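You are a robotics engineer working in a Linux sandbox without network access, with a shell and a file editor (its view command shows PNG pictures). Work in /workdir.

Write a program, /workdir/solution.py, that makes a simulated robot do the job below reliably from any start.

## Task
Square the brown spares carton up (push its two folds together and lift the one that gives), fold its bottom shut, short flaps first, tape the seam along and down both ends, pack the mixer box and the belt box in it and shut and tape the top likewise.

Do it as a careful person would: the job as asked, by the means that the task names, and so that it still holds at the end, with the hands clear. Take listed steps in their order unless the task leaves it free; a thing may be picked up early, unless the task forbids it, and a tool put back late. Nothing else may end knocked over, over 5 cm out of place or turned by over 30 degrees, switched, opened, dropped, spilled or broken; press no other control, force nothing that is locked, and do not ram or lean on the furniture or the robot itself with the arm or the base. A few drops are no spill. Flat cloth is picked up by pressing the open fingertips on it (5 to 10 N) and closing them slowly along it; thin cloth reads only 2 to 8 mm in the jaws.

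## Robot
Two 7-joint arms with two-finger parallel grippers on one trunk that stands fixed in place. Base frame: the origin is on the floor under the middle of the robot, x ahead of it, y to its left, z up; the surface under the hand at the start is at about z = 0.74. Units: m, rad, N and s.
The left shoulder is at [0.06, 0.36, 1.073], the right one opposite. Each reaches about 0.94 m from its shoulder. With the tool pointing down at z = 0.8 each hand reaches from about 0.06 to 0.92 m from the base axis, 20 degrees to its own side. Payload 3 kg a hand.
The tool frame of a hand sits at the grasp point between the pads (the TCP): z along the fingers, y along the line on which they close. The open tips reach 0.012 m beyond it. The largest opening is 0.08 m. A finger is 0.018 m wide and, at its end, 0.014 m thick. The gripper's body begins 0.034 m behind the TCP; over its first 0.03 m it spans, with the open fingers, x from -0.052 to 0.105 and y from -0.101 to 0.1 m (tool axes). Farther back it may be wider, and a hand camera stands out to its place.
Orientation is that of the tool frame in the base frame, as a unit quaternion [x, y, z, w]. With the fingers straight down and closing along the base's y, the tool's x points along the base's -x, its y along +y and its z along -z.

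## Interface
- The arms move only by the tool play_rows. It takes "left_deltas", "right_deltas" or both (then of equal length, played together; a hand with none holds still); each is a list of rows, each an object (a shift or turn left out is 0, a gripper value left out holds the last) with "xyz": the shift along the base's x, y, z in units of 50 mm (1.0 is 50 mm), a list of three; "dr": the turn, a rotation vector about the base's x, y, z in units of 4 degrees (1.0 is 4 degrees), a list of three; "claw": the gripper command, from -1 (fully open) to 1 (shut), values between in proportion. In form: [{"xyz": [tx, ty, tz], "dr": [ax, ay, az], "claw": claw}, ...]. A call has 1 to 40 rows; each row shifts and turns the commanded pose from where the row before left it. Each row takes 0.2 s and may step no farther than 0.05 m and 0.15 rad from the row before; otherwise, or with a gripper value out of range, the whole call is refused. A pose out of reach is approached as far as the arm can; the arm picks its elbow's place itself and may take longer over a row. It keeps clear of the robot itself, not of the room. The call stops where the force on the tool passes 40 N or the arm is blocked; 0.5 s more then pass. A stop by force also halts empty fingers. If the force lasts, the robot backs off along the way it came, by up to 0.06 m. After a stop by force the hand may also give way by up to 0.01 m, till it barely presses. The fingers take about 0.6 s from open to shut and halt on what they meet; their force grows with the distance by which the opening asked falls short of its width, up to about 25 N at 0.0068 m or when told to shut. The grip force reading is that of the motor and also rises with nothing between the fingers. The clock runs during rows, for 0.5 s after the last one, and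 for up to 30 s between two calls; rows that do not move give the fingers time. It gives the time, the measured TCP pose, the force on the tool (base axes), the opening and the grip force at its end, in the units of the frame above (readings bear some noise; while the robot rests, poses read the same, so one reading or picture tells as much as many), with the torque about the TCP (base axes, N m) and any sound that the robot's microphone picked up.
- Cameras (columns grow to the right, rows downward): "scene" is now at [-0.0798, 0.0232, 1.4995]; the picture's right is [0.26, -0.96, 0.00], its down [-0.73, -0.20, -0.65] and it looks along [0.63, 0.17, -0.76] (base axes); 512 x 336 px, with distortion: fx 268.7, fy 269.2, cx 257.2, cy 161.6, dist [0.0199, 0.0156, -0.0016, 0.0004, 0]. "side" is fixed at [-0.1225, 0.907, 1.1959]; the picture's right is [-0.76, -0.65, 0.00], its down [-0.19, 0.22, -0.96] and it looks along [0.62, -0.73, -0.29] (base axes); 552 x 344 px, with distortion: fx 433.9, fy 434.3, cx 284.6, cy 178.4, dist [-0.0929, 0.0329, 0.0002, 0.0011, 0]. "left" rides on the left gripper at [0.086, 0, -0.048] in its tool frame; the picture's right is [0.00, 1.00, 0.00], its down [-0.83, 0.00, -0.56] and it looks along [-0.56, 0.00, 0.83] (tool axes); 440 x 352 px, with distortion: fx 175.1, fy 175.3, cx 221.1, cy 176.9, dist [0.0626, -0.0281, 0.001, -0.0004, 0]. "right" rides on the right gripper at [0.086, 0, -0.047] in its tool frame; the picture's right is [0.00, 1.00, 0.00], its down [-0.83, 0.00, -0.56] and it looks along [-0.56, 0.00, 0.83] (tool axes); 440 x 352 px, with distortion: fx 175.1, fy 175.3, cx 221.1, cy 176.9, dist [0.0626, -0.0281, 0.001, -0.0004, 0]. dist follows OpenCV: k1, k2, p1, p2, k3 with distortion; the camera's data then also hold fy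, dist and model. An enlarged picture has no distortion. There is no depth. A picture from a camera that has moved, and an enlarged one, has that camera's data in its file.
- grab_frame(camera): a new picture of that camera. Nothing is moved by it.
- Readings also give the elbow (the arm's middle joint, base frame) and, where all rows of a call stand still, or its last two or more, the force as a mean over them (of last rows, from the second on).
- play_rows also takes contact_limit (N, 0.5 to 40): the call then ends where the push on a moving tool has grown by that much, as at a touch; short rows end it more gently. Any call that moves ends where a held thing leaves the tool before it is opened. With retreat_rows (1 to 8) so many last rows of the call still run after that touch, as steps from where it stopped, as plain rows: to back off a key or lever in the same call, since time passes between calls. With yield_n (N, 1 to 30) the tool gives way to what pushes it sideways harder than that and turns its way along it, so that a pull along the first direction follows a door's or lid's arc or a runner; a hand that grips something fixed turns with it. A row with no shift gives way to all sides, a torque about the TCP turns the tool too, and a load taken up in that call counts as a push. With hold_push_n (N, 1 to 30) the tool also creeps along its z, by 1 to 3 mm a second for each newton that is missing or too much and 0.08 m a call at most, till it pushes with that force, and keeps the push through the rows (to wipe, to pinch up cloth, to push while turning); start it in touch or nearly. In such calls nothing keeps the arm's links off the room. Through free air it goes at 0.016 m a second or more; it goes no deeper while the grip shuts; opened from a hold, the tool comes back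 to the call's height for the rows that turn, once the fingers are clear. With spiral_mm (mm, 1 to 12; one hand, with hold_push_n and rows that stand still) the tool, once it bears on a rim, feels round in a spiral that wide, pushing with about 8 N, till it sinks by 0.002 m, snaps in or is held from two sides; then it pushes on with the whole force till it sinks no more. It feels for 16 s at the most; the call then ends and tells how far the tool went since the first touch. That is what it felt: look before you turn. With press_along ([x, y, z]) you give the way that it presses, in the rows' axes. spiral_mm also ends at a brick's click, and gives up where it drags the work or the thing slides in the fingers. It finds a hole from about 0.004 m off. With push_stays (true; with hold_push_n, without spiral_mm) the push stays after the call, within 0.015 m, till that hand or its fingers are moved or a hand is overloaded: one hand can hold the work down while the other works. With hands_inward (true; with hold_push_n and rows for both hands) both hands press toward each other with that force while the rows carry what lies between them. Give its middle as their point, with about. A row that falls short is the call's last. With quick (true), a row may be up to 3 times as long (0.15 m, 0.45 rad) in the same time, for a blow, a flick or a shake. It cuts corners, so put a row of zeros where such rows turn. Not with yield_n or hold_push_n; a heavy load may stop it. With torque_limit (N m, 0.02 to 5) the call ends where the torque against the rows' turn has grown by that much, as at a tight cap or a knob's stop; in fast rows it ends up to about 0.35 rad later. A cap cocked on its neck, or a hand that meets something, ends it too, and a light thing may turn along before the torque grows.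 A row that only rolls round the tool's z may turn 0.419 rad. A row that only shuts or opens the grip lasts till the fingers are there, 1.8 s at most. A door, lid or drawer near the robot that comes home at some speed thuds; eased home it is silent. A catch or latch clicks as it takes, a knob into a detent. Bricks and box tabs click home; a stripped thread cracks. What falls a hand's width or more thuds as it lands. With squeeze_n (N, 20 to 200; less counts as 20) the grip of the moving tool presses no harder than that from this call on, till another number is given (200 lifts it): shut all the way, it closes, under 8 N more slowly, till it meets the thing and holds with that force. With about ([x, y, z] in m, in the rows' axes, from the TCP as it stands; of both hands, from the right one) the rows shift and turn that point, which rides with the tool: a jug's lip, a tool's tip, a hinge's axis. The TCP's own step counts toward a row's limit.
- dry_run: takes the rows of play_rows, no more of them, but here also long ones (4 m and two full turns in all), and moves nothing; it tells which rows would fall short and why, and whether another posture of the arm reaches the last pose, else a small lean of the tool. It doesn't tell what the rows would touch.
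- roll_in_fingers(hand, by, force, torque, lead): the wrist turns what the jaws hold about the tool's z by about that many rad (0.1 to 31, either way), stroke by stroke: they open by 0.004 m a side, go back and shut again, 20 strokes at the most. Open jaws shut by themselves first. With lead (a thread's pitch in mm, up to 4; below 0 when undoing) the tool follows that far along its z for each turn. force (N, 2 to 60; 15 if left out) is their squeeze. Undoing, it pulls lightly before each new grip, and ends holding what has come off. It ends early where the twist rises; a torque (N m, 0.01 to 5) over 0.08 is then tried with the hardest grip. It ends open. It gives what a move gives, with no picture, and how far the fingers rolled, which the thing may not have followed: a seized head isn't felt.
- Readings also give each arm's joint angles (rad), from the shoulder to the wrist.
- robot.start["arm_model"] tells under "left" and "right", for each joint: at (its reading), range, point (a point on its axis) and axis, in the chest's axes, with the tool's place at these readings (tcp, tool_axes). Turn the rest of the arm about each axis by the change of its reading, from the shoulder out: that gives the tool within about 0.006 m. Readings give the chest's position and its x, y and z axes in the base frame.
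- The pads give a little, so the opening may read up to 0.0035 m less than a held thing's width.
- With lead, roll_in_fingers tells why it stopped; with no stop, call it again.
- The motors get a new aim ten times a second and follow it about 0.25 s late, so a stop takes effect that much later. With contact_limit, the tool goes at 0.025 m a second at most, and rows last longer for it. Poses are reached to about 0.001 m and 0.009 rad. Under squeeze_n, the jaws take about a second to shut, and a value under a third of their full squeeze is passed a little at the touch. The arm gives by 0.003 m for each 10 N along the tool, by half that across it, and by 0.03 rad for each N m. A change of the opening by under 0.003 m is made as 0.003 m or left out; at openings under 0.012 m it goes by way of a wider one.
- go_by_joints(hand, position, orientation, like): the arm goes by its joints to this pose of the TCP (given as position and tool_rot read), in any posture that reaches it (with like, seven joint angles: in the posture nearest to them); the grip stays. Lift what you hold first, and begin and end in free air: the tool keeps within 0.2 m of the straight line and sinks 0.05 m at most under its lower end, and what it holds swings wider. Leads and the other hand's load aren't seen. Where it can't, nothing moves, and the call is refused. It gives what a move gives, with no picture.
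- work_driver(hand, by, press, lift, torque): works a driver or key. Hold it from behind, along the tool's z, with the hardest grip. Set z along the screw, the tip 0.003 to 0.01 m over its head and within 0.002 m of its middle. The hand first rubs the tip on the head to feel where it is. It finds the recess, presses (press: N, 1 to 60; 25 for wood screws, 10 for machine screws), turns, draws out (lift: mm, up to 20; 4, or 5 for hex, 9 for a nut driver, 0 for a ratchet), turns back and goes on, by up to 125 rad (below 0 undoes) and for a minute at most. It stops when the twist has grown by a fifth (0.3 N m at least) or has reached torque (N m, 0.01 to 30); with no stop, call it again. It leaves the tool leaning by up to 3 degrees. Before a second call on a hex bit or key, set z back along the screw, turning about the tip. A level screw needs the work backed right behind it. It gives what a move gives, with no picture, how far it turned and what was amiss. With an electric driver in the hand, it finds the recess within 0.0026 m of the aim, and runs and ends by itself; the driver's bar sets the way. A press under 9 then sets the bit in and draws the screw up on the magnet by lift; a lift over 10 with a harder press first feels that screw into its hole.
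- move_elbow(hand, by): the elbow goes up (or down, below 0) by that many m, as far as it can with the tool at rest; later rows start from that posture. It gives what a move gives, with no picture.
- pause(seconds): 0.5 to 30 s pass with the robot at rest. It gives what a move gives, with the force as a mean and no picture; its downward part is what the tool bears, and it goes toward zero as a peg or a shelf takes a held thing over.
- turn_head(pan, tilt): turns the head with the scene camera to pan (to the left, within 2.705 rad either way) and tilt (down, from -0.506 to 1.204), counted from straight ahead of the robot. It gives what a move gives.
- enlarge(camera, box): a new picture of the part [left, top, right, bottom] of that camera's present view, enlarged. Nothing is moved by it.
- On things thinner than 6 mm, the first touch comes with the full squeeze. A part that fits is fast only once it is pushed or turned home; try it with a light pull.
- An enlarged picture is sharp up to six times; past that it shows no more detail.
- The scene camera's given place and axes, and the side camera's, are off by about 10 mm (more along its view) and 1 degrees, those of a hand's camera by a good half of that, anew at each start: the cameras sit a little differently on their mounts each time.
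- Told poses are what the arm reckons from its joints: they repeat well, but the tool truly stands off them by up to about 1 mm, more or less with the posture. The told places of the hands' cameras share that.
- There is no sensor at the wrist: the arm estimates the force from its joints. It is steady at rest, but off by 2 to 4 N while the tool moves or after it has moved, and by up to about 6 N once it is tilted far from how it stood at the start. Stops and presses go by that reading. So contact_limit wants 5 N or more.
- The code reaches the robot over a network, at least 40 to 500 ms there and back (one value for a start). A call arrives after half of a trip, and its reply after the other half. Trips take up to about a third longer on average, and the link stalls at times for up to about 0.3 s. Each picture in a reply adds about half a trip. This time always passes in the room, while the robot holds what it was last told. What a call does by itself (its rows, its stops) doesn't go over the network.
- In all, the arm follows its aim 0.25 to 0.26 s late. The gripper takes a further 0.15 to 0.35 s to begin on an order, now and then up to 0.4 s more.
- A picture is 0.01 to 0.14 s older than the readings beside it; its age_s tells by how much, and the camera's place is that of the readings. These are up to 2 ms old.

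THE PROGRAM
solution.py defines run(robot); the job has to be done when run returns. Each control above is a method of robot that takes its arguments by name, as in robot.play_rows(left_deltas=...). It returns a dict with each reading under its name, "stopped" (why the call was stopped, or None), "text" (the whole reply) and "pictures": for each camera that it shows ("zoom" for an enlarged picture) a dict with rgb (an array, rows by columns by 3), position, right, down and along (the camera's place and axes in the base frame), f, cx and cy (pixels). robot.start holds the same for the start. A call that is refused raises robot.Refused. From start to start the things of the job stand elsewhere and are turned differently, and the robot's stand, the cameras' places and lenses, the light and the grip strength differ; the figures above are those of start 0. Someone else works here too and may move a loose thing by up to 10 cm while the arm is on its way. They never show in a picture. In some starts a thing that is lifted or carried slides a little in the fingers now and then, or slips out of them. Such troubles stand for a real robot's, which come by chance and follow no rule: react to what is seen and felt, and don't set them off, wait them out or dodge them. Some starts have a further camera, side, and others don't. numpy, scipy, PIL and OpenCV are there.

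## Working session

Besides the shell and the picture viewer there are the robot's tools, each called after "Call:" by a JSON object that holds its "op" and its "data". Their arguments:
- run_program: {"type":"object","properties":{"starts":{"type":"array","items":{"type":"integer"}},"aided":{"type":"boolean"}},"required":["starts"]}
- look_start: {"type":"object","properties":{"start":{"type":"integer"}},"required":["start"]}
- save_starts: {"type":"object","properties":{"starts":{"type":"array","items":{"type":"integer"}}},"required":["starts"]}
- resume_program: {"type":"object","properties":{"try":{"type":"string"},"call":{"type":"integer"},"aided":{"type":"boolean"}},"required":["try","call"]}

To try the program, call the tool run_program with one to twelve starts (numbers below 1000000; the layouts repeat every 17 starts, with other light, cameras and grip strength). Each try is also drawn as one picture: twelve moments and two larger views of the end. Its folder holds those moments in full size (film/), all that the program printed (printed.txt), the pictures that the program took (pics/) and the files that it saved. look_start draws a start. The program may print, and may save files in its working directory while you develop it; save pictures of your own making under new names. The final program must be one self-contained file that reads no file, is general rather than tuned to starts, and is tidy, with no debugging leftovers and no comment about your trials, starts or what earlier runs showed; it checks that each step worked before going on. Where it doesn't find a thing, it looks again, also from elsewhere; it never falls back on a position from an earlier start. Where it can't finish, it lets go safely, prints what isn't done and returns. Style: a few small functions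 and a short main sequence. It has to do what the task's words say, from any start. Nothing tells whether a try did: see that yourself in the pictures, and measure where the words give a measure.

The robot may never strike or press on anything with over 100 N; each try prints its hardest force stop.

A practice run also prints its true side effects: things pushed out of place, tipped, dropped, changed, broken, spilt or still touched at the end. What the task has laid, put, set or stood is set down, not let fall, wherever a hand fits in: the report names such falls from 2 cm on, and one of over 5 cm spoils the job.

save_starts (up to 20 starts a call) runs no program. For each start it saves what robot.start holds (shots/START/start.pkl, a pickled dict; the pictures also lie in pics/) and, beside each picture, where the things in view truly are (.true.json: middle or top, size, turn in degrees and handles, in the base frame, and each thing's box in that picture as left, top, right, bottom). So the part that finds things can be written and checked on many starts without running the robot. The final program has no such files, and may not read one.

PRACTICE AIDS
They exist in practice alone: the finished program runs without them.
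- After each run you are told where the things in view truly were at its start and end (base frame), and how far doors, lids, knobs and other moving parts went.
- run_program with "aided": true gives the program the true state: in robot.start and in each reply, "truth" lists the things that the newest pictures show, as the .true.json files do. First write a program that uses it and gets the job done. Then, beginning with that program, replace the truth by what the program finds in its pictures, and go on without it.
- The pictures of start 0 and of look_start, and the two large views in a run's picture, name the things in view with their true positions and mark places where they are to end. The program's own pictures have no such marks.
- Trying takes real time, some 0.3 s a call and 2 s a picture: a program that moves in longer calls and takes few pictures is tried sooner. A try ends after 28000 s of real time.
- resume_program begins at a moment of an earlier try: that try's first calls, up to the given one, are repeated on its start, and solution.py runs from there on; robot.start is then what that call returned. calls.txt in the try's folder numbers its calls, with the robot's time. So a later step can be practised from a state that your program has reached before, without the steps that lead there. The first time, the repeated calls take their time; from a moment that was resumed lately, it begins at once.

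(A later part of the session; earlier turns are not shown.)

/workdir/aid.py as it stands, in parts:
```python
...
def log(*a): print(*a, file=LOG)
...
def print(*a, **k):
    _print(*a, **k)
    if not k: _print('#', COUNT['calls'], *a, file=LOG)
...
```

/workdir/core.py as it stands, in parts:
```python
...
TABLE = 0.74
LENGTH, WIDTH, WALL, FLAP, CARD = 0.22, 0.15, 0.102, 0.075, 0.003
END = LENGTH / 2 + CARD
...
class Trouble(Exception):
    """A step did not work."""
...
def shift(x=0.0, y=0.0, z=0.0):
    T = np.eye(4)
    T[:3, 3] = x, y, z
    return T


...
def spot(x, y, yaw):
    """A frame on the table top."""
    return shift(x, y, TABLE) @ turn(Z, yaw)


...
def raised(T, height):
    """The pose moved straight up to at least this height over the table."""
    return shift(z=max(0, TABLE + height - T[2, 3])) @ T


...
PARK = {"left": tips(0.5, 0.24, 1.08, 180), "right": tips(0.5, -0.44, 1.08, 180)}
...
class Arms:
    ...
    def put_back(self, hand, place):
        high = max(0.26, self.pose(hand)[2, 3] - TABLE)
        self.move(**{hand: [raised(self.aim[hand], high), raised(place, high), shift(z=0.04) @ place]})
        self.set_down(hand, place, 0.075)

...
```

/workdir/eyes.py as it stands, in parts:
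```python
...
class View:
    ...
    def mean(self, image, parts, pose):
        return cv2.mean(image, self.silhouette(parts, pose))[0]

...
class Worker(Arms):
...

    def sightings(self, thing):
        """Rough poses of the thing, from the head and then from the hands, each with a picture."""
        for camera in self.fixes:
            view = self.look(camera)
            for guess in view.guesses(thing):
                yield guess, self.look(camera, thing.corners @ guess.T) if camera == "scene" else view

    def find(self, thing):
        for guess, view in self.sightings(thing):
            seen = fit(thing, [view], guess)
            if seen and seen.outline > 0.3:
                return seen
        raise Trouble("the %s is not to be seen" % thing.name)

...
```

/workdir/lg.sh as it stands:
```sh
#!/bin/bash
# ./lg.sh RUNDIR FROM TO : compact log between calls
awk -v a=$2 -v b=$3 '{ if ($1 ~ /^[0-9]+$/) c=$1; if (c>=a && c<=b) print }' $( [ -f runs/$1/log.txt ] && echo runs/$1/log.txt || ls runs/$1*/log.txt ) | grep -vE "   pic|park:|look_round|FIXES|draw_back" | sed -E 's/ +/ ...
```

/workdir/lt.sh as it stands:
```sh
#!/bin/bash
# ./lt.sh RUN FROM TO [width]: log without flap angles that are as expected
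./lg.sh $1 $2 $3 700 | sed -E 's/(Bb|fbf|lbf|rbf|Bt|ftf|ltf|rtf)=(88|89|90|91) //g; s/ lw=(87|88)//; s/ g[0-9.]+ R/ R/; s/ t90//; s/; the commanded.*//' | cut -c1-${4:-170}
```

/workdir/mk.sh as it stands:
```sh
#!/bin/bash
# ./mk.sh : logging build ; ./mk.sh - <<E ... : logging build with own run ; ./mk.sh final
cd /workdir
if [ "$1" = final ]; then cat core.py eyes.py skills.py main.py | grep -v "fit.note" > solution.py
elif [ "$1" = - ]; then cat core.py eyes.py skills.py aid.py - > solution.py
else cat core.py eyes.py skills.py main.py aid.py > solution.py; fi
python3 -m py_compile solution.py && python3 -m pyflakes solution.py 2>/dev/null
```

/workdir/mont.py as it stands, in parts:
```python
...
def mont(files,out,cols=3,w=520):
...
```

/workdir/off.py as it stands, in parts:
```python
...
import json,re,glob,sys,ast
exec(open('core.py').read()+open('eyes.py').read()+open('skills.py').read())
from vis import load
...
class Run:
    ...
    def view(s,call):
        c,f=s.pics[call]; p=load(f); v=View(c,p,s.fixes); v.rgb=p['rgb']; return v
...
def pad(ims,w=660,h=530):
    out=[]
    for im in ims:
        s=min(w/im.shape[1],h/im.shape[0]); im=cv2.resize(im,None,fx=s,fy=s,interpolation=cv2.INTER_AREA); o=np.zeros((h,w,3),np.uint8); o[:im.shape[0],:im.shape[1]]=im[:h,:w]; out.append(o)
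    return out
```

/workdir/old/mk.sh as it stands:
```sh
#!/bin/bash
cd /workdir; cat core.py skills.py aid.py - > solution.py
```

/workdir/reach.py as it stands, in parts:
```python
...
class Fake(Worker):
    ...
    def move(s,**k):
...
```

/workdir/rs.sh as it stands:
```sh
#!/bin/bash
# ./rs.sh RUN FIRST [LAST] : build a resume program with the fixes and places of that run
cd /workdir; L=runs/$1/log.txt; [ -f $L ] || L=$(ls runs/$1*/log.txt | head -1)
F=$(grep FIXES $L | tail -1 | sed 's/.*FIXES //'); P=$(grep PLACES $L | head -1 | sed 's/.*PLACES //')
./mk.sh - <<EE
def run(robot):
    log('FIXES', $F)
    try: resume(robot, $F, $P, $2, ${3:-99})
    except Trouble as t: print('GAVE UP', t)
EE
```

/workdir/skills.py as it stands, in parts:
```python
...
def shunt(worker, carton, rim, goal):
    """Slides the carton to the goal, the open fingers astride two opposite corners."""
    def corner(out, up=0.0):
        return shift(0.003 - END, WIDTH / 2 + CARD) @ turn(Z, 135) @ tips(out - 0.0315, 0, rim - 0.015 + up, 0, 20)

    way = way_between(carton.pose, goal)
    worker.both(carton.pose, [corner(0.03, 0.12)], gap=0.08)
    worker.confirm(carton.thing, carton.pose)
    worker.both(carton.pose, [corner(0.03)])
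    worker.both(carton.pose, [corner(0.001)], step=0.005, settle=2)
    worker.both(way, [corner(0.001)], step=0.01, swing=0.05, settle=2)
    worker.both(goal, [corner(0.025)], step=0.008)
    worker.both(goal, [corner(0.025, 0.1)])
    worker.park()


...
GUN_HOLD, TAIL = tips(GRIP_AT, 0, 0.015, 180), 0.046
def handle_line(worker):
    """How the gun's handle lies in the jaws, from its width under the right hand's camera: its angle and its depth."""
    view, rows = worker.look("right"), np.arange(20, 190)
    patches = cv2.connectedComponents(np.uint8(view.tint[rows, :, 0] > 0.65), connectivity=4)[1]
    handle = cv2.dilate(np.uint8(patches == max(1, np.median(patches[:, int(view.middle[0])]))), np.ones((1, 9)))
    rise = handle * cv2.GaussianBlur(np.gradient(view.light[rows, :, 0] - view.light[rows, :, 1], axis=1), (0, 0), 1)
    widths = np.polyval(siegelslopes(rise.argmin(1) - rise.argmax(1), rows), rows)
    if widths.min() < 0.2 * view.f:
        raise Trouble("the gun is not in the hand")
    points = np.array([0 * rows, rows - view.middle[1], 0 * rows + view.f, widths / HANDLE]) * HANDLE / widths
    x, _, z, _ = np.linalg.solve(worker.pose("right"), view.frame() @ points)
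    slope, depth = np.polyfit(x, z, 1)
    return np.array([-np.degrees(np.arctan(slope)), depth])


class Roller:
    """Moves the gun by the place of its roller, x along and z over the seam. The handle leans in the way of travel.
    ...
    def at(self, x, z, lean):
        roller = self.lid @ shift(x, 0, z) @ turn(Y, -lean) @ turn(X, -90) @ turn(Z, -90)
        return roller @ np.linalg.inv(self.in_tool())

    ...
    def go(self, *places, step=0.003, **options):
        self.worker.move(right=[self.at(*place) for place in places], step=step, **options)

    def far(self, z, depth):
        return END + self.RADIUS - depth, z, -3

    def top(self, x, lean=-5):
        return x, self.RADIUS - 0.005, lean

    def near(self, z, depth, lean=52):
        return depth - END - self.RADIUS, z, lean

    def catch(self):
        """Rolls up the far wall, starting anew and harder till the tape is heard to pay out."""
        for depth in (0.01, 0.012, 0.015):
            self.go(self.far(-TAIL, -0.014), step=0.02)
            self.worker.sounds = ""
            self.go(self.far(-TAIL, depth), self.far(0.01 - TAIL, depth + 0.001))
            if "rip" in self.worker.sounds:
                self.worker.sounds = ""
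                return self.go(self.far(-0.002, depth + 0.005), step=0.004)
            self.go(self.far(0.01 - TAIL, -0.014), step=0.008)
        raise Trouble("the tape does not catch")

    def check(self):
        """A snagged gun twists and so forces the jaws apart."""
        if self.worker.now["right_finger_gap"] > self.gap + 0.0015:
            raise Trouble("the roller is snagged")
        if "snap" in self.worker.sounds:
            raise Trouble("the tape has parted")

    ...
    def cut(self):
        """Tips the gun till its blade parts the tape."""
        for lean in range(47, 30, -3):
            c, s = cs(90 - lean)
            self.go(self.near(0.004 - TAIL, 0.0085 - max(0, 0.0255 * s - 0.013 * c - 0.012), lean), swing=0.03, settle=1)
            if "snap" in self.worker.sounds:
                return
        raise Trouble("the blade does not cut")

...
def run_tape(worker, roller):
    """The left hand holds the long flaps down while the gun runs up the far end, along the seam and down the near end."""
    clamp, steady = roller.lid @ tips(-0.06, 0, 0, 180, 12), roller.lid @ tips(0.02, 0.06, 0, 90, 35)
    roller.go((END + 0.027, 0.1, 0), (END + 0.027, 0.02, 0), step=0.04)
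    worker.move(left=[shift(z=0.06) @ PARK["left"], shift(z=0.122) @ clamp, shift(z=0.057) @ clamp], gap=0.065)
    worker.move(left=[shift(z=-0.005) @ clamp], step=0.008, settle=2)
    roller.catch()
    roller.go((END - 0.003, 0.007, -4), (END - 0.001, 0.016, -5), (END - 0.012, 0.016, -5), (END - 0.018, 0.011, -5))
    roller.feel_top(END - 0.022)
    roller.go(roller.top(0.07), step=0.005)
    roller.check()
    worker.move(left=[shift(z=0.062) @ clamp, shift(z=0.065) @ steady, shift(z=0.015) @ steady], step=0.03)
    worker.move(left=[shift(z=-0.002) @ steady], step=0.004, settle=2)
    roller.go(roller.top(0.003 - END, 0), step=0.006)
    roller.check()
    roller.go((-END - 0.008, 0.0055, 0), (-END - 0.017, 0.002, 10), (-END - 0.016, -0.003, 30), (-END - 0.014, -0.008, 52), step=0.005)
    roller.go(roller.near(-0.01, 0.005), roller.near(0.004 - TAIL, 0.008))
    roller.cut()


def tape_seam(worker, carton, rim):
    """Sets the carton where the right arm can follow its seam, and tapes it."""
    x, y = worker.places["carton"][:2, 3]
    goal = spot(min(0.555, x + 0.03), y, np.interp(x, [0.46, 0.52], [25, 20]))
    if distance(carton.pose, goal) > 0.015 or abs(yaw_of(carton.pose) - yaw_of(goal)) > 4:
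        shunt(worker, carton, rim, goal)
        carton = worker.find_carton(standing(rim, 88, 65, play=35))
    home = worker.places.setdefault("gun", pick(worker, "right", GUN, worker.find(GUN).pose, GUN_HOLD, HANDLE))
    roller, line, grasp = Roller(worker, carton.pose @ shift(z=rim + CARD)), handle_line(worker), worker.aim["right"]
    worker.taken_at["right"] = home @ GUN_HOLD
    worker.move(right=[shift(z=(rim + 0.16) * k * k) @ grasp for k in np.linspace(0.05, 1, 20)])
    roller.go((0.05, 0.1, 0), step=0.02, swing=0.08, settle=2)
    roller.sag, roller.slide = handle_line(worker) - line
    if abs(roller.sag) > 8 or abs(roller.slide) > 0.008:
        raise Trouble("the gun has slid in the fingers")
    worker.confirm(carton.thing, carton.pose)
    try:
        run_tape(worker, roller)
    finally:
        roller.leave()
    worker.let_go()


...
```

View /workdir/pics/m.png

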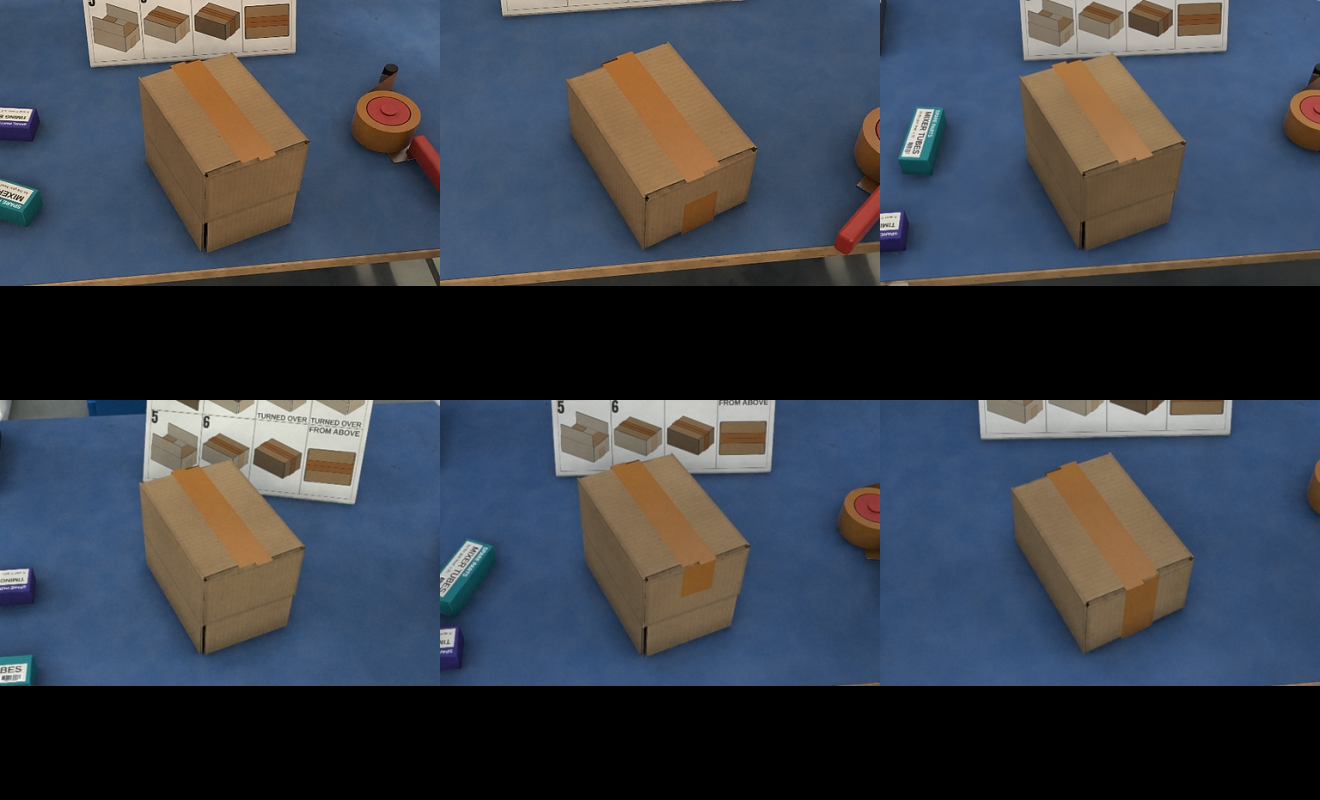

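```bash
cd /workdir; for s in 52 57 58 55 56 54 51 53; do echo "== $s $(grep -m1 'handle slope' runs/069_start$s/log.txt | sed 's/.*grip/grip/')"; ./lt.sh 069_start$s 1 900 200 | grep -E "run_tape:86[0-9]|run_tape:859|cut:" | grep " R\[" | head -5 | sed -E 's/ t[0-9]+ / /; s/GUN h//; s/ (lw|rw|Bw)=[0-9]+//g' | cut -c1-130; done
```

```text
== 52 grip 24
152 run_tape:860 R[.486 -.136 1.109] F[3 1 9] g22.1 rip, rip, rip, rip, rip | [55 0 -1] sag.8 tw-.5 [.579, -.183, .866] y20 
153 run_tape:862 R[.323 -.194 1.048] F[-1 -2 -6] g22.1 | [55 1 -1] sag.4 tw-.5 [.579, -.183, .866] y20 
154 run_tape:863 R[.334 -.191 1.014] F[-4 -1 -5] g23.1 | [54 4 -1] sag.4 tw-4.3 [.579, -.183, .866] y20 
155 cut:834 R[.346 -.186 1.025] F[-3 -1 -6] g23.1 | [54 4 -2] sag.9 tw-4.2 [.579, -.183, .866] y20 
156 cut:834 R[.353 -.184 1.03 ] F[-2 -1 -8] g23.1 snap | [54 4 -1] sag.3 tw-4.1 [.579, -.183, .866] y20 
== 57 grip 24
163 run_tape:860 R[.486 -.137 1.111] F[1 0 4] g22.0 rip, rip, rip, rip, rip | [54 0 -3] sag1.0 tw-.7 ftf=1 [.58, -.184, .866] y20 
164 run_tape:862 R[.323 -.194 1.051] F[2 0 -4] g22.0 | [55 0 -3] sag1.0 tw-.5 ftf=1 [.58, -.184, .866] y20 
165 run_tape:863 R[.333 -.191 1.017] F[-2 0 -5] g23.0 | [53 3 -2] sag.4 tw-3.8 ftf=1 [.58, -.184, .866] y20 
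166 cut:834 R[.346 -.187 1.027] F[-2 0 -6] g23.0 snap | [53 4 -2] sag.7 tw-4.1 ftf=1 [.58, -.184, .866] y20 
263 run_tape:860 R[.483 -.134 1.105] F[-4 -1 -4] g22.5 rip, rip, rip, rip, rip | [53 1 -2] sag.1 tw-1.9 Bt=-1 ftf=2 [.58, -.185, .
== 58 grip 23
173 run_tape:860 R[.479 -.136 1.108] F[-2 0 -2] g22.1 rip, rip, rip, rip, rip | [52 1 -1] sag.3 tw-1.5 [.578, -.181, .866] y20 
174 run_tape:862 R[.317 -.198 1.052] F[0 0 -5] g21.9 | [53 -1 -2] sag.6 tw.0 [.578, -.181, .866] y20 
175 run_tape:863 R[.327 -.194 1.017] F[-2 -1 -6] g22.3 | [53 1 0] sag.3 tw-1.9 [.578, -.181, .866] y20 
176 cut:834 R[.341 -.189 1.028] F[-3 1 -6] g22.6 | [52 2 -1] sag.6 tw-2.4 [.578, -.181, .866] y20 
177 cut:834 R[.348 -.186 1.034] F[-2 2 -6] g22.6 snap | [53 2 -1] sag.6 tw-2.7 [.578, -.181, .866] y20 
== 55 grip 37
163 run_tape:860 R[.48 -.135 1.11 ] F[-2 -2 1] g22.0 rip, rip, rip, rip, rip | [54 0 -2] sag.3 tw-.2 [.577, -.183, .866] y20 
164 run_tape:862 R[.317 -.192 1.051] F[-1 0 -6] g22.0 | [53 0 -2] sag.1 tw.0 [.577, -.183, .866] y20 
165 run_tape:863 R[.328 -.189 1.017] F[-5 -3 -6] g22.3 rip, rip | [53 1 -2] sag.4 tw-1.5 [.578, -.183, .866] y20 
166 cut:834 R[.34 -.184 1.027] F[-5 -2 -6] g22.5 | [52 2 -3] sag.5 tw-2.5 [.578, -.183, .866] y20 
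167 cut:834 R[.347 -.181 1.033] F[-5 -1 -6] g22.7 snap | [53 2 -2] sag.1 tw-2.6 [.579, -.183, .866] y21 
== 56 grip 42
163 run_tape:860 R[.485 -.132 1.107] F[-2 1 9] g22.0 rip, rip, rip, rip, rip | [58 0 -2] sag-.2 tw-.0 [.578, -.182, .866] y20 
164 run_tape:862 R[.325 -.189 1.049] F[-2 -1 -6] g22.0 | [57 0 -2] sag.1 tw-.2 [.578, -.182, .866] y20 
165 run_tape:863 R[.335 -.186 1.014] F[-9 -4 -6] g22.7 rip, rip | [57 3 -2] sag.0 tw-2.6 [.58, -.182, .866] y21 
166 cut:834 R[.347 -.182 1.024] F[-8 -4 -7] g22.7 | [57 3 -2] sag.1 tw-2.7 [.58, -.182, .866] y21 
167 cut:834 R[.354 -.179 1.029] F[-8 -1 -6] g22.7 snap | [58 3 -1] sag-.2 tw-3.2 [.58, -.182, .866] y21 
== 54 grip 41
173 run_tape:860 R[.484 -.134 1.111] F[4 1 4] g21.9 rip, rip, rip, rip, rip | [54 0 -2] sag-.2 tw-.5 [.578, -.181, .866] y20 
174 run_tape:862 R[.322 -.192 1.052] F[3 0 -6] g21.9 | [54 0 -2] sag.3 tw-.2 [.578, -.181, .866] y20 
175 run_tape:863 R[.331 -.189 1.018] F[-4 0 -6] g22.2 rip, rip | [53 2 -2] sag.3 tw-1.6 [.581, -.18, .866] y21 
176 cut:834 R[.344 -.185 1.027] F[-3 1 -8] g22.2 | [54 1 -2] sag.1 tw-1.7 [.581, -.18, .866] y21 
177 cut:834 R[.351 -.182 1.033] F[-4 -2 -7] g22.2 snap | [54 2 -2] sag.3 tw-1.9 [.582, -.18, .867] y21 
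== 51 grip 28
174 run_tape:860 R[.482 -.08 1.111] F[4 2 14] g22.0 rip, rip, rip, rip, rip | [54 0 -1] sag-.3 tw-.5 [.578, -.13, .866] y20 
175 run_tape:862 R[.32 -.139 1.05 ] F[2 1 0] g22.0 | [54 -1 -2] sag.4 tw.3 [.579, -.13, .866] y20 
176 run_tape:863 R[.33 -.135 1.016] F[-2 0 0] g22.8 rip, rip | [53 3 -2] sag-.0 tw-3.8 [.579, -.13, .866] y20 
177 cut:834 R[.342 -.131 1.027] F[0 0 1] g23.2 | [54 3 -2] sag.4 tw-4.1 [.579, -.13, .866] y20 
178 cut:834 R[.35 -.128 1.032] F[-1 -2 1] g23.2 snap | [53 3 -2] sag-.0 tw-3.7 [.579, -.13, .866] y20 
== 53 grip 39
163 run_tape:860 R[.481 -.139 1.11 ] F[-4 -3 5] g22.0 rip, rip, rip, rip, rip | [53 0 -1] sag.0 tw-.1 ftf=1 [.577, -.181, .866] y2
164 run_tape:862 R[.318 -.199 1.052] F[-1 -1 0] g22.0 | [53 0 -2] sag.1 tw-.1 ftf=1 [.577, -.181, .866] y20 
165 run_tape:863 R[.328 -.196 1.019] F[-8 -2 1] g22.0 rip, rip | [53 1 -1] sag.0 tw-1.0 [.578, -.181, .866] y20 
166 cut:834 R[.342 -.191 1.029] F[-6 -1 -2] g22.3 | [53 2 -1] sag-.2 tw-1.6 [.579, -.181, .866] y20 
167 cut:834 R[.348 -.188 1.034] F[-8 -3 0] g22.3 snap | [53 2 -1] sag-.1 tw-1.8 [.579, -.181, .866] y20 
```

```bash
cd /workdir; cat > t.py <<'E'
exec(open('reach.py').read())
def path(x,y,yaw,rim,L):
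    f=Fake(); f.now={'right_finger_gap':0}; r=Roller(f,spot(x,y,yaw)@shift(z=rim+CARD))
    g=spot(.55,-.5,10)@GUN_HOLD; f.move(right=[shift(z=.1)@g,shift(z=rim+.16)@g]); r.go((.05,.1,0)); r.go((END+.027,.1,0),(END+.027,-TAIL,-3)); r.go(r.top(END),r.top(-END,0))
    a=f.worst['right']; f.worst['right']=(9,0,0)
    r.go((-END-.016,-.003,30),(-END-.014,-.008,L)); r.go(r.near(.004-TAIL,.008,L)); r.go(r.near(.004-TAIL,.008,42)); 
    T=r.at(*r.near(.004-TAIL,.008,L))
    return '%5.2f/%5.2fj%d x%.2f'%(a[0],*f.worst['right'][:2],T[0,3])
for rim in (.176,):
  for x in (.49,.555,.59):
    for y in (-.11,-.04,.02):
      for yaw in (10,20,30,40):
        print(rim,x,y,yaw,' | '.join(path(x,y,yaw,rim,L) for L in (52,64,74)))
E
time python3 t.py
```

```text
0.176 0.49 -0.11 10  0.41/-0.11j4 x0.26 |  0.41/-0.19j4 x0.23 |  0.41/-0.21j4 x0.22
0.176 0.49 -0.11 20  0.54/ 0.07j4 x0.27 |  0.54/ 0.01j4 x0.24 |  0.54/-0.02j4 x0.23
0.176 0.49 -0.11 30  0.69/ 0.27j4 x0.29 |  0.69/ 0.21j4 x0.26 |  0.69/ 0.19j4 x0.25
0.176 0.49 -0.11 40  0.72/ 0.47j4 x0.31 |  0.72/ 0.43j4 x0.29 |  0.72/ 0.40j4 x0.28
0.176 0.49 -0.04 10  0.45/-0.08j4 x0.26 |  0.45/-0.15j4 x0.23 |  0.45/-0.18j4 x0.22
0.176 0.49 -0.04 20  0.57/ 0.05j4 x0.27 |  0.57/-0.02j4 x0.24 |  0.57/-0.05j4 x0.23
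0.176 0.49 -0.04 30  0.70/ 0.23j4 x0.29 |  0.70/ 0.17j4 x0.26 |  0.70/ 0.14j4 x0.25
0.176 0.49 -0.04 40  0.59/ 0.42j4 x0.31 |  0.59/ 0.37j4 x0.29 |  0.59/ 0.34j4 x0.28
0.176 0.49 0.02 10  0.52/ 0.02j4 x0.26 |  0.52/-0.05j4 x0.23 |  0.52/-0.08j4 x0.22
0.176 0.49 0.02 20  0.62/ 0.09j4 x0.27 |  0.62/ 0.02j4 x0.24 |  0.62/-0.01j4 x0.23
0.176 0.49 0.02 30  0.66/ 0.24j4 x0.29 |  0.66/ 0.17j4 x0.26 |  0.66/ 0.14j4 x0.25
0.176 0.49 0.02 40  0.38/ 0.42j4 x0.31 |  0.38/ 0.36j4 x0.29 |  0.38/ 0.32j4 x0.28
0.176 0.555 -0.11 10  0.62/ 0.10j4 x0.32 |  0.62/ 0.03j4 x0.30 |  0.62/ 0.00j4 x0.28
0.176 0.555 -0.11 20  0.68/ 0.27j4 x0.33 |  0.68/ 0.21j4 x0.31 |  0.68/ 0.18j4 x0.29
0.176 0.555 -0.11 30  0.43/ 0.46j4 x0.35 |  0.43/ 0.41j4 x0.33 |  0.43/ 0.38j4 x0.31
0.176 0.555 -0.11 40 -9.00/-9.00j5 x0.37 | -9.00/-9.00j5 x0.35 | -9.00/-9.00j5 x0.34
0.176 0.555 -0.04 10  0.65/ 0.12j4 x0.32 |  0.65/ 0.05j4 x0.30 |  0.65/ 0.02j4 x0.28
0.176 0.555 -0.04 20  0.59/ 0.25j4 x0.33 |  0.59/ 0.19j4 x0.31 |  0.59/ 0.15j4 x0.29
0.176 0.555 -0.04 30  0.24/ 0.43j4 x0.35 |  0.24/ 0.36j4 x0.33 |  0.24/ 0.33j4 x0.31
0.176 0.555 -0.04 40 -9.00/ 0.62j4 x0.37 | -9.00/ 0.56j4 x0.35 | -9.00/ 0.53j4 x0.34
0.176 0.555 0.02 10  0.71/ 0.19j4 x0.32 |  0.71/ 0.12j4 x0.30 |  0.71/ 0.09j4 x0.28
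0.176 0.555 0.02 20  0.45/ 0.28j4 x0.33 |  0.45/ 0.21j4 x0.31 |  0.45/ 0.18j4 x0.29
0.176 0.555 0.02 30 -9.00/-2.08j4 x0.35 | -9.00/-2.08j4 x0.33 | -9.00/-2.08j4 x0.31
0.176 0.555 0.02 40 -9.00/-9.00j1 x0.37 | -9.00/-9.00j1 x0.35 | -9.00/-9.00j1 x0.34
0.176 0.59 -0.11 10  0.67/ 0.21j4 x0.36 |  0.67/ 0.14j4 x0.33 |  0.67/ 0.11j4 x0.32
0.176 0.59 -0.11 20  0.39/ 0.37j4 x0.37 |  0.39/ 0.31j4 x0.34 |  0.39/ 0.28j4 x0.33
0.176 0.59 -0.11 30 -9.00/-1.95j4 x0.39 | -9.00/-1.95j4 x0.36 | -9.00/-1.95j4 x0.35
0.176 0.59 -0.11 40 -9.00/-6.62j1 x0.41 | -9.00/-6.62j1 x0.39 | -9.00/-6.62j1 x0.38
0.176 0.59 -0.04 10  0.60/ 0.23j4 x0.36 |  0.60/ 0.16j4 x0.33 |  0.60/ 0.13j4 x0.32
0.176 0.59 -0.04 20  0.22/ 0.36j4 x0.37 |  0.22/ 0.29j4 x0.34 |  0.22/ 0.26j4 x0.33
0.176 0.59 -0.04 30 -9.00/-2.00j4 x0.39 | -9.00/-2.00j4 x0.36 | -9.00/-2.00j4 x0.35
0.176 0.59 -0.04 40 -9.00/-9.00j3 x0.41 | -9.00/-9.00j3 x0.39 | -9.00/-9.00j3 x0.38
0.176 0.59 0.02 10  0.48/ 0.29j4 x0.36 |  0.48/ 0.22j4 x0.33 |  0.48/ 0.19j4 x0.32
0.176 0.59 0.02 20 -9.00/ 0.39j4 x0.37 | -9.00/ 0.32j4 x0.34 | -9.00/ 0.28j4 x0.33
0.176 0.59 0.02 30 -9.00/-9.00j6 x0.39 | -9.00/-9.00j6 x0.36 | -9.00/-9.00j6 x0.35
0.176 0.59 0.02 40 -9.00/-9.00j1 x0.41 | -9.00/-9.00j1 x0.39 | -9.00/-9.00j1 x0.38
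real	0m3.288s
user	0m3.416s
sys	0m0.056s
```

```bash
cd /workdir; for s in 52 57 58; do grep -c "catch:8" runs/069_start$s/log.txt; grep -c "feel_top" runs/069_start$s/log.txt; done | tr '\n' ' '; echo; ./lt.sh 069_start52 233 238 150; ./lt.sh 069_start53 238 244 170; ./lt.sh 069_start53 350 356 150;  ./lt.sh 069_start51 292 298 170; ./lt.sh 069_start57 336 343 150; ./lt.sh 069_start54 248 254 150
```

```text
33 14 9 6 18 11 
233 pick:520 t516 R[.586 -.461 .767] F[0 0 -2] g79.9 | ftf=1 [.579, -.184, .866] y20 
234 grip:156 t517 R[.586 -.461 .767] F[0 1 -2] g22.1 | GUN h[56 0 -1] sag-.4 tw-.3 ftf=1 [.579, -.184, .866] y20 
 handle slope -.7 depth -11.7 grip 24
236 tape_seam:877 t522 R[.586 -.461 1.103] F[-2 0 -7] g22.1 | GUN h[55 1 -8] sag6.5 tw-.3 ftf=1 [.579, -.184, .866] y20 
237 tape_seam:878 t528 R[.636 -.082 1.198] F[0 0 -6] g21.8 | GUN h[56 -1 -7] sag6.2 tw.6 ftf=1 [.579, -.184, .866] y20 
# 238 Trouble: the gun is not in the hand
 fit carton slr OK [.555 -.111] -11.9 [-1 0 -2 -60 -61] (450, .8, .002, 60970, .39) err(1.2 -1.5 .1)
 fit carton slr NO [.558 -.107] -67.7 [-1 3 0 3 -2] (62, .25, .066, 48522, .06) err(3.1 2.8 -55.7)
===== pack the mixer box after call 239 PLACES {'carton': [.555, -.11, -10.0]}
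 fit mixer box s OK [.482 .309] 89.8 [] (333, 1.0, .001, 6469, .79) err(1.6 -.7 -.2)
242 pick:518 t624 L[.481 .306 .84 ] F[-2 1 1] g79.6 | Bt=-60 ftf=-60 [.541, -.185, .792] y168 
 fit mixer box l OK [.481 .305] 90.2 [] (108, 1.0, .009, -3931, .53) err(-2.1 -.1 .2)
244 pick:520 t628 L[.482 .302 .791] F[-1 2 2] g79.6 | Bt=-60 ftf=-60 [.541, -.185, .792] y168 STOP in row 3 (left hand): the force on the tool changed by as much as was a
# 244 Trouble: the fingers met the mixer box
 fit tape gun r OK [.592 -.428] 23.9 [] (227, .95, .022, 13091, .56) err(.9 .2 -.1)
351 pick:520 t912 R[.642 -.405 .765] F[0 -2 2] g79.6 | Bt=47 ftf=47 [.582, -.178, .792] y-160 
352 grip:156 t914 R[.642 -.405 .765] F[0 -2 3] g22.0 | GUN h[56 -1 -4] sag-.2 tw.4 Bt=47 ftf=47 [.582, -.178, .792] y-160 
 handle slope -.4 depth -14.6 grip 39
354 tape_seam:877 t919 R[.641 -.406 1.026] F[0 -1 -3] g22.0 | GUN h[55 0 -3] sag-.5 tw-.2 Bt=47 ftf=47 [.582, -.178, .792] y-160 
355 tape_seam:878 t926 R[.634 -.079 1.125] F[-2 2 -2] g22.0 | GUN h[55 0 -4] sag.2 tw-.3 Bt=47 ftf=47 [.582, -.178, .792] y-160 
# 356 Trouble: the gun is not in the hand
 fit carton slr OK [.551 -.061] -12.0 [-2 1 1 -58 -62] (563, .81, .004, 61623, .48) err(-1.6 -1.2 .0)
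 mark ('left', 'right') teal .17
===== pack the belt box after call 292 PLACES {'carton': [.555, -.0577, -10.0]}
 fit belt box s OK [.44 .397] 89.6 [] (307, 1.0, .038, 6349, .72) err(.8 .1 -.4)
295 pick:518 t709 L[.439 .395 .84 ] F[1 0 1] g79.8 | Bt=-60 ftf=-61 [.54, -.136, .792] y168 
 fit belt box l OK [.438 .395] 90.0 [] (122, 1.0, .048, -1380, .73) err(-.8 2.2 .0)
297 pick:520 t713 L[.439 .393 .772] F[0 1 0] g79.8 | Bt=-60 ftf=-61 [.54, -.136, .792] y168 
298 grip:156 t715 L[.438 .393 .772] F[0 1 0] g.0 | Bt=-60 ftf=-61 [.54, -.136, .792] y168 
# 298 Trouble: the grip missed
 fit carton slr OK [.556 -.111] 20.4 [3 90 90 92 85] (407, .76, .006, 49684, .43) err(.2 1.5 .4)
 mark ['scene', 'left', 'right'] tape 1.0
 mark ['scene'] tape .0
 fit tape gun s OK [.404 -.692] 23.2 [] (163, 1.0, .003, 7897, .29) err(-4.7 3.4 -.8)
 fit tape gun s NO [.673 -.164] 30.1 [] (1, 1.0, .006, -15110, .0) err(455.5 376.5 6.1)
 fit tape gun s NO [1.044 -.27 ] -130.0 [] (0, .0, .0, -15842, .0) err(751.5 129.0 26.0)
 fit tape gun l NO [1.12 -.431] 150.0 [] (0, .0, .0, -886, .0) err(755.2 -49.2 -54.0)
 fit tape gun r NO [.508 .022] 40.0 [] (0, .0, .0, 748, .0) err(380.2 613.9 16.0)
 fit tape gun r OK [.412 -.691] 24.4 [] (71, 1.0, .001, 2395, .26) err(2.4 1.5 .4)
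 fit tape gun r NO [1.061 -.219] -110.0 [] (0, .0, .0, -836, .0) err(787.4 168.2 46.0)
# 343 Trouble: the tape gun is not to be seen
 fit carton slr OK [.556 -.11 ] -13.3 [-2 1 -5 -58 -60] (494, .73, .003, 69942, .41) err(1.1 .1 -.3)
 fit carton slr NO [.55 -.112] -63.0 [-3 -3 -4 -4 4] (84, .26, .074, 57384, .07) err(-3.9 -3.3 -50.0)
===== pack the mixer box after call 250 PLACES {'carton': [.555, -.11, -10.0]}
 fit mixer box s OK [.503 .243] 89.6 [] (378, 1.0, .007, 7528, .79) err(2.0 -4.2 -.4)
253 pick:518 t544 L[.502 .24 .84 ] F[-1 1 -2] g79.6 | Bt=-60 ftf=-60 [.541, -.185, .792] y167 
 fit mixer box l OK [.516 .29 ] 90.4 [] (96, 1.0, .006, -4910, .36) err(.2 -.6 .4)
# 254 Trouble: the mixer box is not where it was
```

```bash
cd /workdir; python3 - <<'E'
from off import *
ims=[]
for s,c in ((52,238),(53,356),(53,243),(51,296),(57,341),(57,337)):
    r=Run('069_start%d'%s); c=max(k for k in r.pics if k<=c); print(s,c,r.pics[c][0])
    v=r.view(c); ims.append(np.ascontiguousarray(v.rgb[...,::-1]))
mont(pad(ims,440,352),'pics/m.png',3,440)
E
./lt.sh 069_start53 245 268 170 | grep -E "fit mixer|pick|grip"; ./lt.sh 069_start51 299 325 170 | grep -E "fit belt|pick|grip"
```

```text
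52 238 right
53 356 right
53 243 left
51 296 left
57 341 scene
57 335 right
 fit mixer box s OK [.466 .369] 89.8 [] (348, 1.0, .004, 7350, .77) err(2.8 -1.0 -.2)
262 pick:518 t663 L[.466 .366 .84 ] F[0 1 1] g79.6 | Bt=-60 ftf=-60 [.541, -.185, .792] y168 
 fit mixer box l OK [.466 .364] 90.5 [] (105, 1.0, .011, -3890, .51) err(-2.1 -.6 .5)
264 pick:520 t667 L[.466 .361 .776] F[1 0 0] g79.6 | Bt=-60 ftf=-60 [.541, -.185, .792] y168 
265 grip:156 t669 L[.466 .361 .776] F[1 0 1] g48.6 | Bt=-60 ftf=-60 [.541, -.185, .792] y168 
 fit belt box s OK [.451 .301] 89.4 [] (285, 1.0, .04, 5404, .7) err(.5 .9 -.6)
316 pick:518 t748 L[.45 .298 .84 ] F[0 2 -2] g79.4 | Bt=-60 ftf=-61 [.54, -.136, .792] y168 
 fit belt box l OK [.45 .3 ] 89.7 [] (113, 1.0, .063, -1508, .66) err(-.6 2.3 -.3)
318 pick:520 t752 L[.449 .297 .772] F[2 -1 0] g79.4 | Bt=-60 ftf=-61 [.54, -.136, .792] y168 
319 grip:156 t754 L[.449 .297 .772] F[2 0 -1] g54.0 | Bt=-60 ftf=-61 [.54, -.136, .792] y168 
```

View /workdir/pics/m.png

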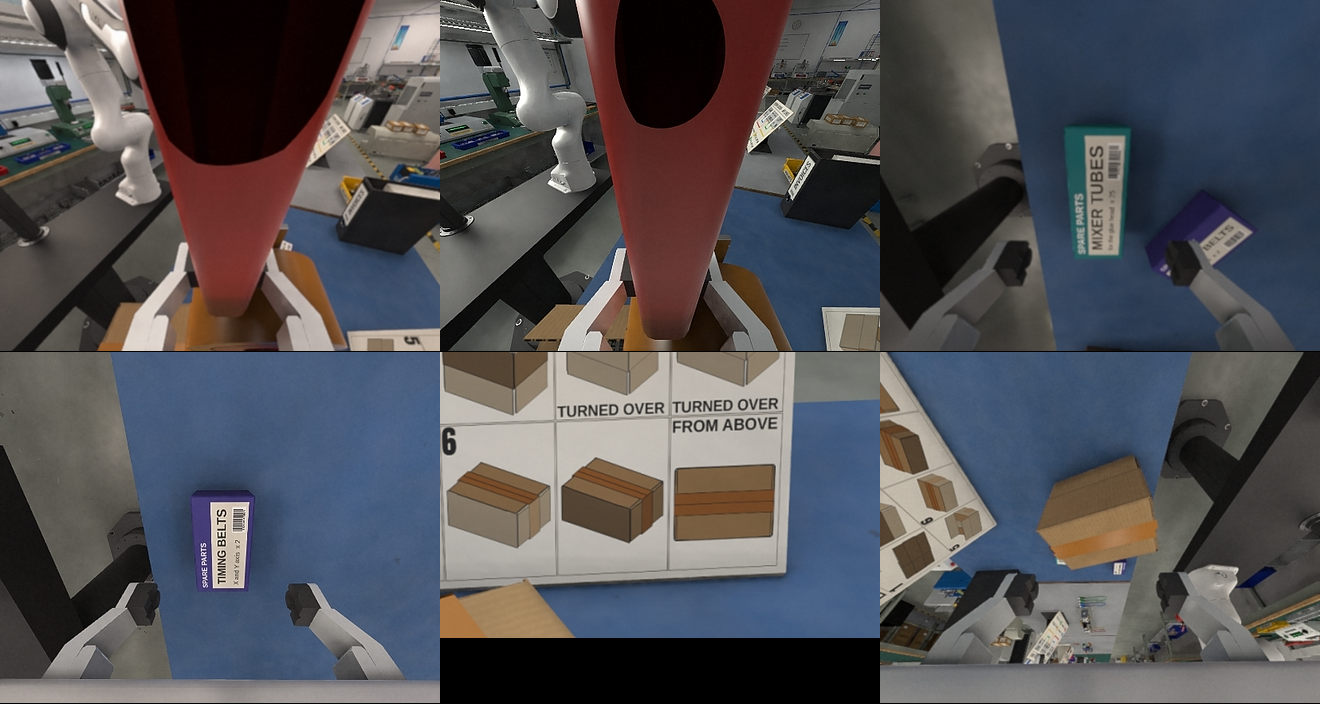

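```bash
cd /workdir; python3 - <<'E'
s=open('skills.py').read()
def rep(a,b):
    global s
    assert a in s, a
    s=s.replace(a,b)
rep('''    widths = np.polyval(siegelslopes(rise.argmin(1) - rise.argmax(1), rows), rows)
''','''    widths = np.polyval(siegelslopes(middle + rise[:, middle:].argmin(1) - rise[:, :middle].argmax(1), rows), rows)
''')
rep('''    view, rows = worker.look("right"), np.arange(20, 190)
''','''    view, rows = worker.look("right"), np.arange(80, 225)
    middle = int(view.middle[0])
''')
rep("patches[:, int(view.middle[0])]","patches[:, middle]")
a=s.index("    def catch(self):"); b=s.index("    def check(self):")
s=s[:a]+'''    def roll(self, wall, start, end, depths):
        """Rolls along a wall, starting anew and harder till the tape is heard to pay out."""
        for depth in depths:
            self.go(wall(start, -0.007), step=0.015)
            self.worker.sounds = ""
            self.go(wall(start, depth), wall(end, depth + 0.1 * abs(end - start)))
            if "rip" in self.worker.sounds:
                self.worker.sounds = ""
                return depth
            self.go(wall(end, -0.007), step=0.008)
        raise Trouble("the tape does not stick")

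'''+s[b:]
rep("def near(self, z, depth, lean=52):","def near(self, z, depth, lean=70):")
rep('''    roller.catch()
''','''    depth = roller.roll(roller.far, -TAIL, 0.01 - TAIL, (0.01, 0.012, 0.015))
    roller.go(roller.far(-0.002, depth + 0.005), step=0.004)
''')
rep('''(-END - 0.016, -0.003, 30), (-END - 0.014, -0.008, 52), step=0.005)
    roller.go(roller.near(-0.01, 0.005), roller.near(0.004 - TAIL, 0.008))
''','''(-END - 0.017, -0.005, 40), step=0.006)
    roller.roll(roller.near, -0.01, 0.004 - TAIL, (0.005, 0.008, 0.012))
''')
rep('''        """Tips the gun till its blade parts the tape."""
''','''        """Tips the gun till its blade parts the tape."""
        self.go(self.near(0.004 - TAIL, 0.008, 52), step=0.008)
''')
rep("goal = spot(min(0.555, x + 0.03), y, np.interp(x, [0.46, 0.52], [25, 20]))","goal = spot(min(0.555, x + 0.05), y, np.interp(x, [0.46, 0.505], [26, 22]))")
rep('''    roller, line, grasp = Roller(worker, carton.pose @ shift(z=rim + CARD)), handle_line(worker), worker.aim["right"]
''','''    roller, line = Roller(worker, carton.pose @ shift(z=rim + CARD)), handle_line(worker)
''')
rep('''    worker.move(right=[shift(z=(rim + 0.16) * k * k) @ grasp for k in np.linspace(0.05, 1, 20)])
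''','''    worker.move(right=[raised(worker.aim["right"], 0.26)], step=0.02)
''')
open('skills.py','w').write(s)
s=open('core.py').read()
rep('''        high = max(0.26, self.pose(hand)[2, 3] - TABLE)
        self.move(**{hand: [raised(self.aim[hand], high), raised(place, high), shift(z=0.04) @ place]})
''','''        self.move(**{hand: [raised(self.aim[hand], 0.26), raised(place, 0.26), shift(z=0.04) @ place]})
''')
open('core.py','w').write(s)
s=open('eyes.py').read()
rep('''        for camera in self.fixes:
            view = self.look(camera)
            for guess in view.guesses(thing):
                yield guess, self.look(camera, thing.corners @ guess.T) if camera == "scene" else view
''','''        for camera, view in self.survey():
            for guess in view.guesses(thing):
                yield guess, self.look(camera, thing.corners @ guess.T) if camera == "scene" else view
''')
rep('''    def sightings(self, thing):
        """Rough poses of the thing, from the head and then from the hands, each with a picture."""
''','''    def survey(self):
        """Pictures of the table from the head and the hands, and again with the hands out to the sides."""
        yield from ((camera, self.look(camera)) for camera in self.fixes)
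        self.move(settle=1, left=[shift(0.03, 0.25) @ PARK["left"]], right=[shift(0.03, -0.25) @ PARK["right"]])
        yield from ((camera, self.look(camera)) for camera in self.fixes)

    def sightings(self, thing):
        """Rough poses of the thing, each with a picture."""
''')
rep('''        for camera in self.fixes:
            view = self.look(camera)
            guesses =''','''        for _, view in self.survey():
            guesses =''')
rep("seen.outline > 0.3:","seen.outline > 0.25:")
open('eyes.py','w').write(s)
E
cat > htest.py <<'E'
from off import *
M=np.eye(4); M[:3,:3]=np.array([[0,1,0],[-.83,0,-.56],[-.56,0,.83]]).T; M[:3,3]=.086,0,-.047
class W:
    def __init__(s,v): s.v=v
    def look(s,c): return s.v
    def pose(s,h): return s.v.told@np.linalg.inv(M)
E=[]
for d in sys.argv[1:]:
    r=Run(d); L=r.log.split('\n')
    for i,l in enumerate(L):
        if 'handle slope' in l or 'not in the hand' in l:
            c=int(L[i-1].split()[0]); g=re.search(r'GUN h\[ *(\S+) +(\S+) +(\S+)\] sag(\S+)',L[i-2])
            if not g: continue
            hx,hz,sag=float(g[1]),float(g[3]),float(g[4]); z0=hz+hx*np.tan(np.radians(sag))
            m=handle_line(W(r.view(c)))*[1,1e3]
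            if 'grip:' in L[i-2]: first=m,sag,z0
            else:
                e=m-first[0]-[sag-first[1],z0-first[2]]; E.append(e)
                if abs(e[0])>1 or abs(sag-first[1])>3 or abs(e[1])>3: print(d,c,'true dsag %.1f dz %.1f'%(sag-first[1],z0-first[2]),' meas',(m-first[0]).round(1))
print(len(E),np.mean(E,0),np.std(E,0))
E
python3 htest.py 067_start34 067_start43 067_start47 067_start48 069_start5{1,2,3,4,5,6,7,8}; grep -n "=====\|pick:" runs/069_start58/log.txt | sed -n '8,14p' | cut -c1-100; ./lt.sh 069_start58 132 152 150 | grep -E "shunt|fit"
```

```text
067_start43 183 true dsag 4.9 dz 0.9  meas [ 4.7 -0.3]
067_start43 380 true dsag 3.6 dz 0.6  meas [ 3.  -0.6]
067_start47 223 true dsag 4.5 dz -0.8  meas [ 4.4 -0.6]
069_start52 238 true dsag 6.6 dz 0.5  meas [ 6.6 -0.9]
069_start52 267 true dsag 4.7 dz 1.8  meas [ 4.6 -0.7]
069_start52 552 true dsag 3.1 dz 1.0  meas [ 3.  -0.5]
069_start52 747 true dsag 4.5 dz 0.3  meas [ 4.4 -0.6]
069_start57 221 true dsag 12.1 dz -0.4  meas [12.  -1.4]
069_start57 299 true dsag 3.1 dz -0.1  meas [ 3.2 -0.2]
49 [-0.1   -0.437] [0.283 0.9  ]
148:===== fold the bottom's long flaps after call 117 PLACES {'carton': [0.555, -0.11, -10.0]}
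168:===== tape the bottom after call 133 PLACES {'carton': [0.555, -0.11, -10.0]}
190:152 pick:518  t379 R[ 0.466 -0.613  0.841] F[0 2 0] g80.0  |  Bb=52 fbf=53 lbf=90 rbf=90 [0.579,
193:154 pick:520  t384 R[ 0.469 -0.612  0.768] F[-1  3  0] g80.0  |  Bb=52 fbf=53 lbf=90 rbf=90 [0.5
249:202 pick:518  t513 R[ 0.47  -0.612  0.84 ] F[-2  0 -2] g79.6  |  Bb=90 fbf=90 lbf=90 rbf=90 [0.5
252:204 pick:520  t518 R[ 0.472 -0.612  0.767] F[-1  2  0] g79.6  |  Bb=90 fbf=90 lbf=90 rbf=90 [0.5
306:251 pick:518  t645 R[ 0.47  -0.612  0.84 ] F[ 1  1 -2] g79.6  |  Bb=90 fbf=90 ftf=1 lbf=90 rbf=9
 fit carton slr OK [.543 -.11 ] -9.0 [1 88 88 55 53] (459, .95, .007, 42281, .5) err(-.4 -1.5 1.0)
 fit carton slr OK [.543 -.11 ] -8.7 [1 88 88 0 5] (340, .85, .058, 34923, .33) err(-.2 -1.0 1.3)
134 shunt:667 t341 L[.444 -.013 1.033] F[-1 -1 1] R[.64 -.206 1.033] F[0 2 0] g80.0 | Bb=52 fbf=53 lw=90 [.531, -.185, .866] y-10 
 fit carton s OK [.543 -.113] -9.8 [0 88 88 50 50] (198, .97, .003, 21556, .47) err(-.2 -4.1 .2)
136 shunt:669 t343 L[.445 -.014 .913] F[1 0 0] R[.64 -.206 .913] F[0 2 -2] g80.0 | Bb=52 fbf=53 lw=90 [.531, -.185, .866] y-10 
137 shunt:670 t346 L[.46 -.037 .912] F[-5 5 0] R[.625 -.183 .914] F[3 -1 -2] g80.0 | Bb=52 fbf=53 [.529, -.185, .867] y-8 
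138 shunt:671 t350 L[.447 -.086 .912] F[-4 0 -2] R[.662 -.133 .914] F[3 1 0] g80.0 | Bb=52 fbf=53 [.58, -.182, .868] y21 
139 shunt:672 t352 L[.426 -.075 .913] F[2 0 0] R[.682 -.144 .914] F[-2 1 -1] g80.0 | Bb=52 fbf=53 [.579, -.182, .866] y20 
140 shunt:673 t353 L[.427 -.075 1.013] F[2 1 -1] R[.682 -.144 1.013] F[-1 2 0] g80.0 | Bb=52 fbf=53 [.579, -.182, .866] y20 
 fit carton slr OK [.554 -.109] 20.6 [3 88 88 63 58] (454, .86, .007, 49382, .44) err(-1.3 .3 .6)
 fit tape gun s OK [.415 -.631] 19.3 [] (217, 1.0, .002, 8604, .4) err(-3.2 .8 -.7)
```

```bash
cd /workdir; sed -i 's/\[corner(0.001)\]/[corner(0.002)]/' skills.py; ./rs.sh 069_start58 4 4
```

```text
(no output)
```

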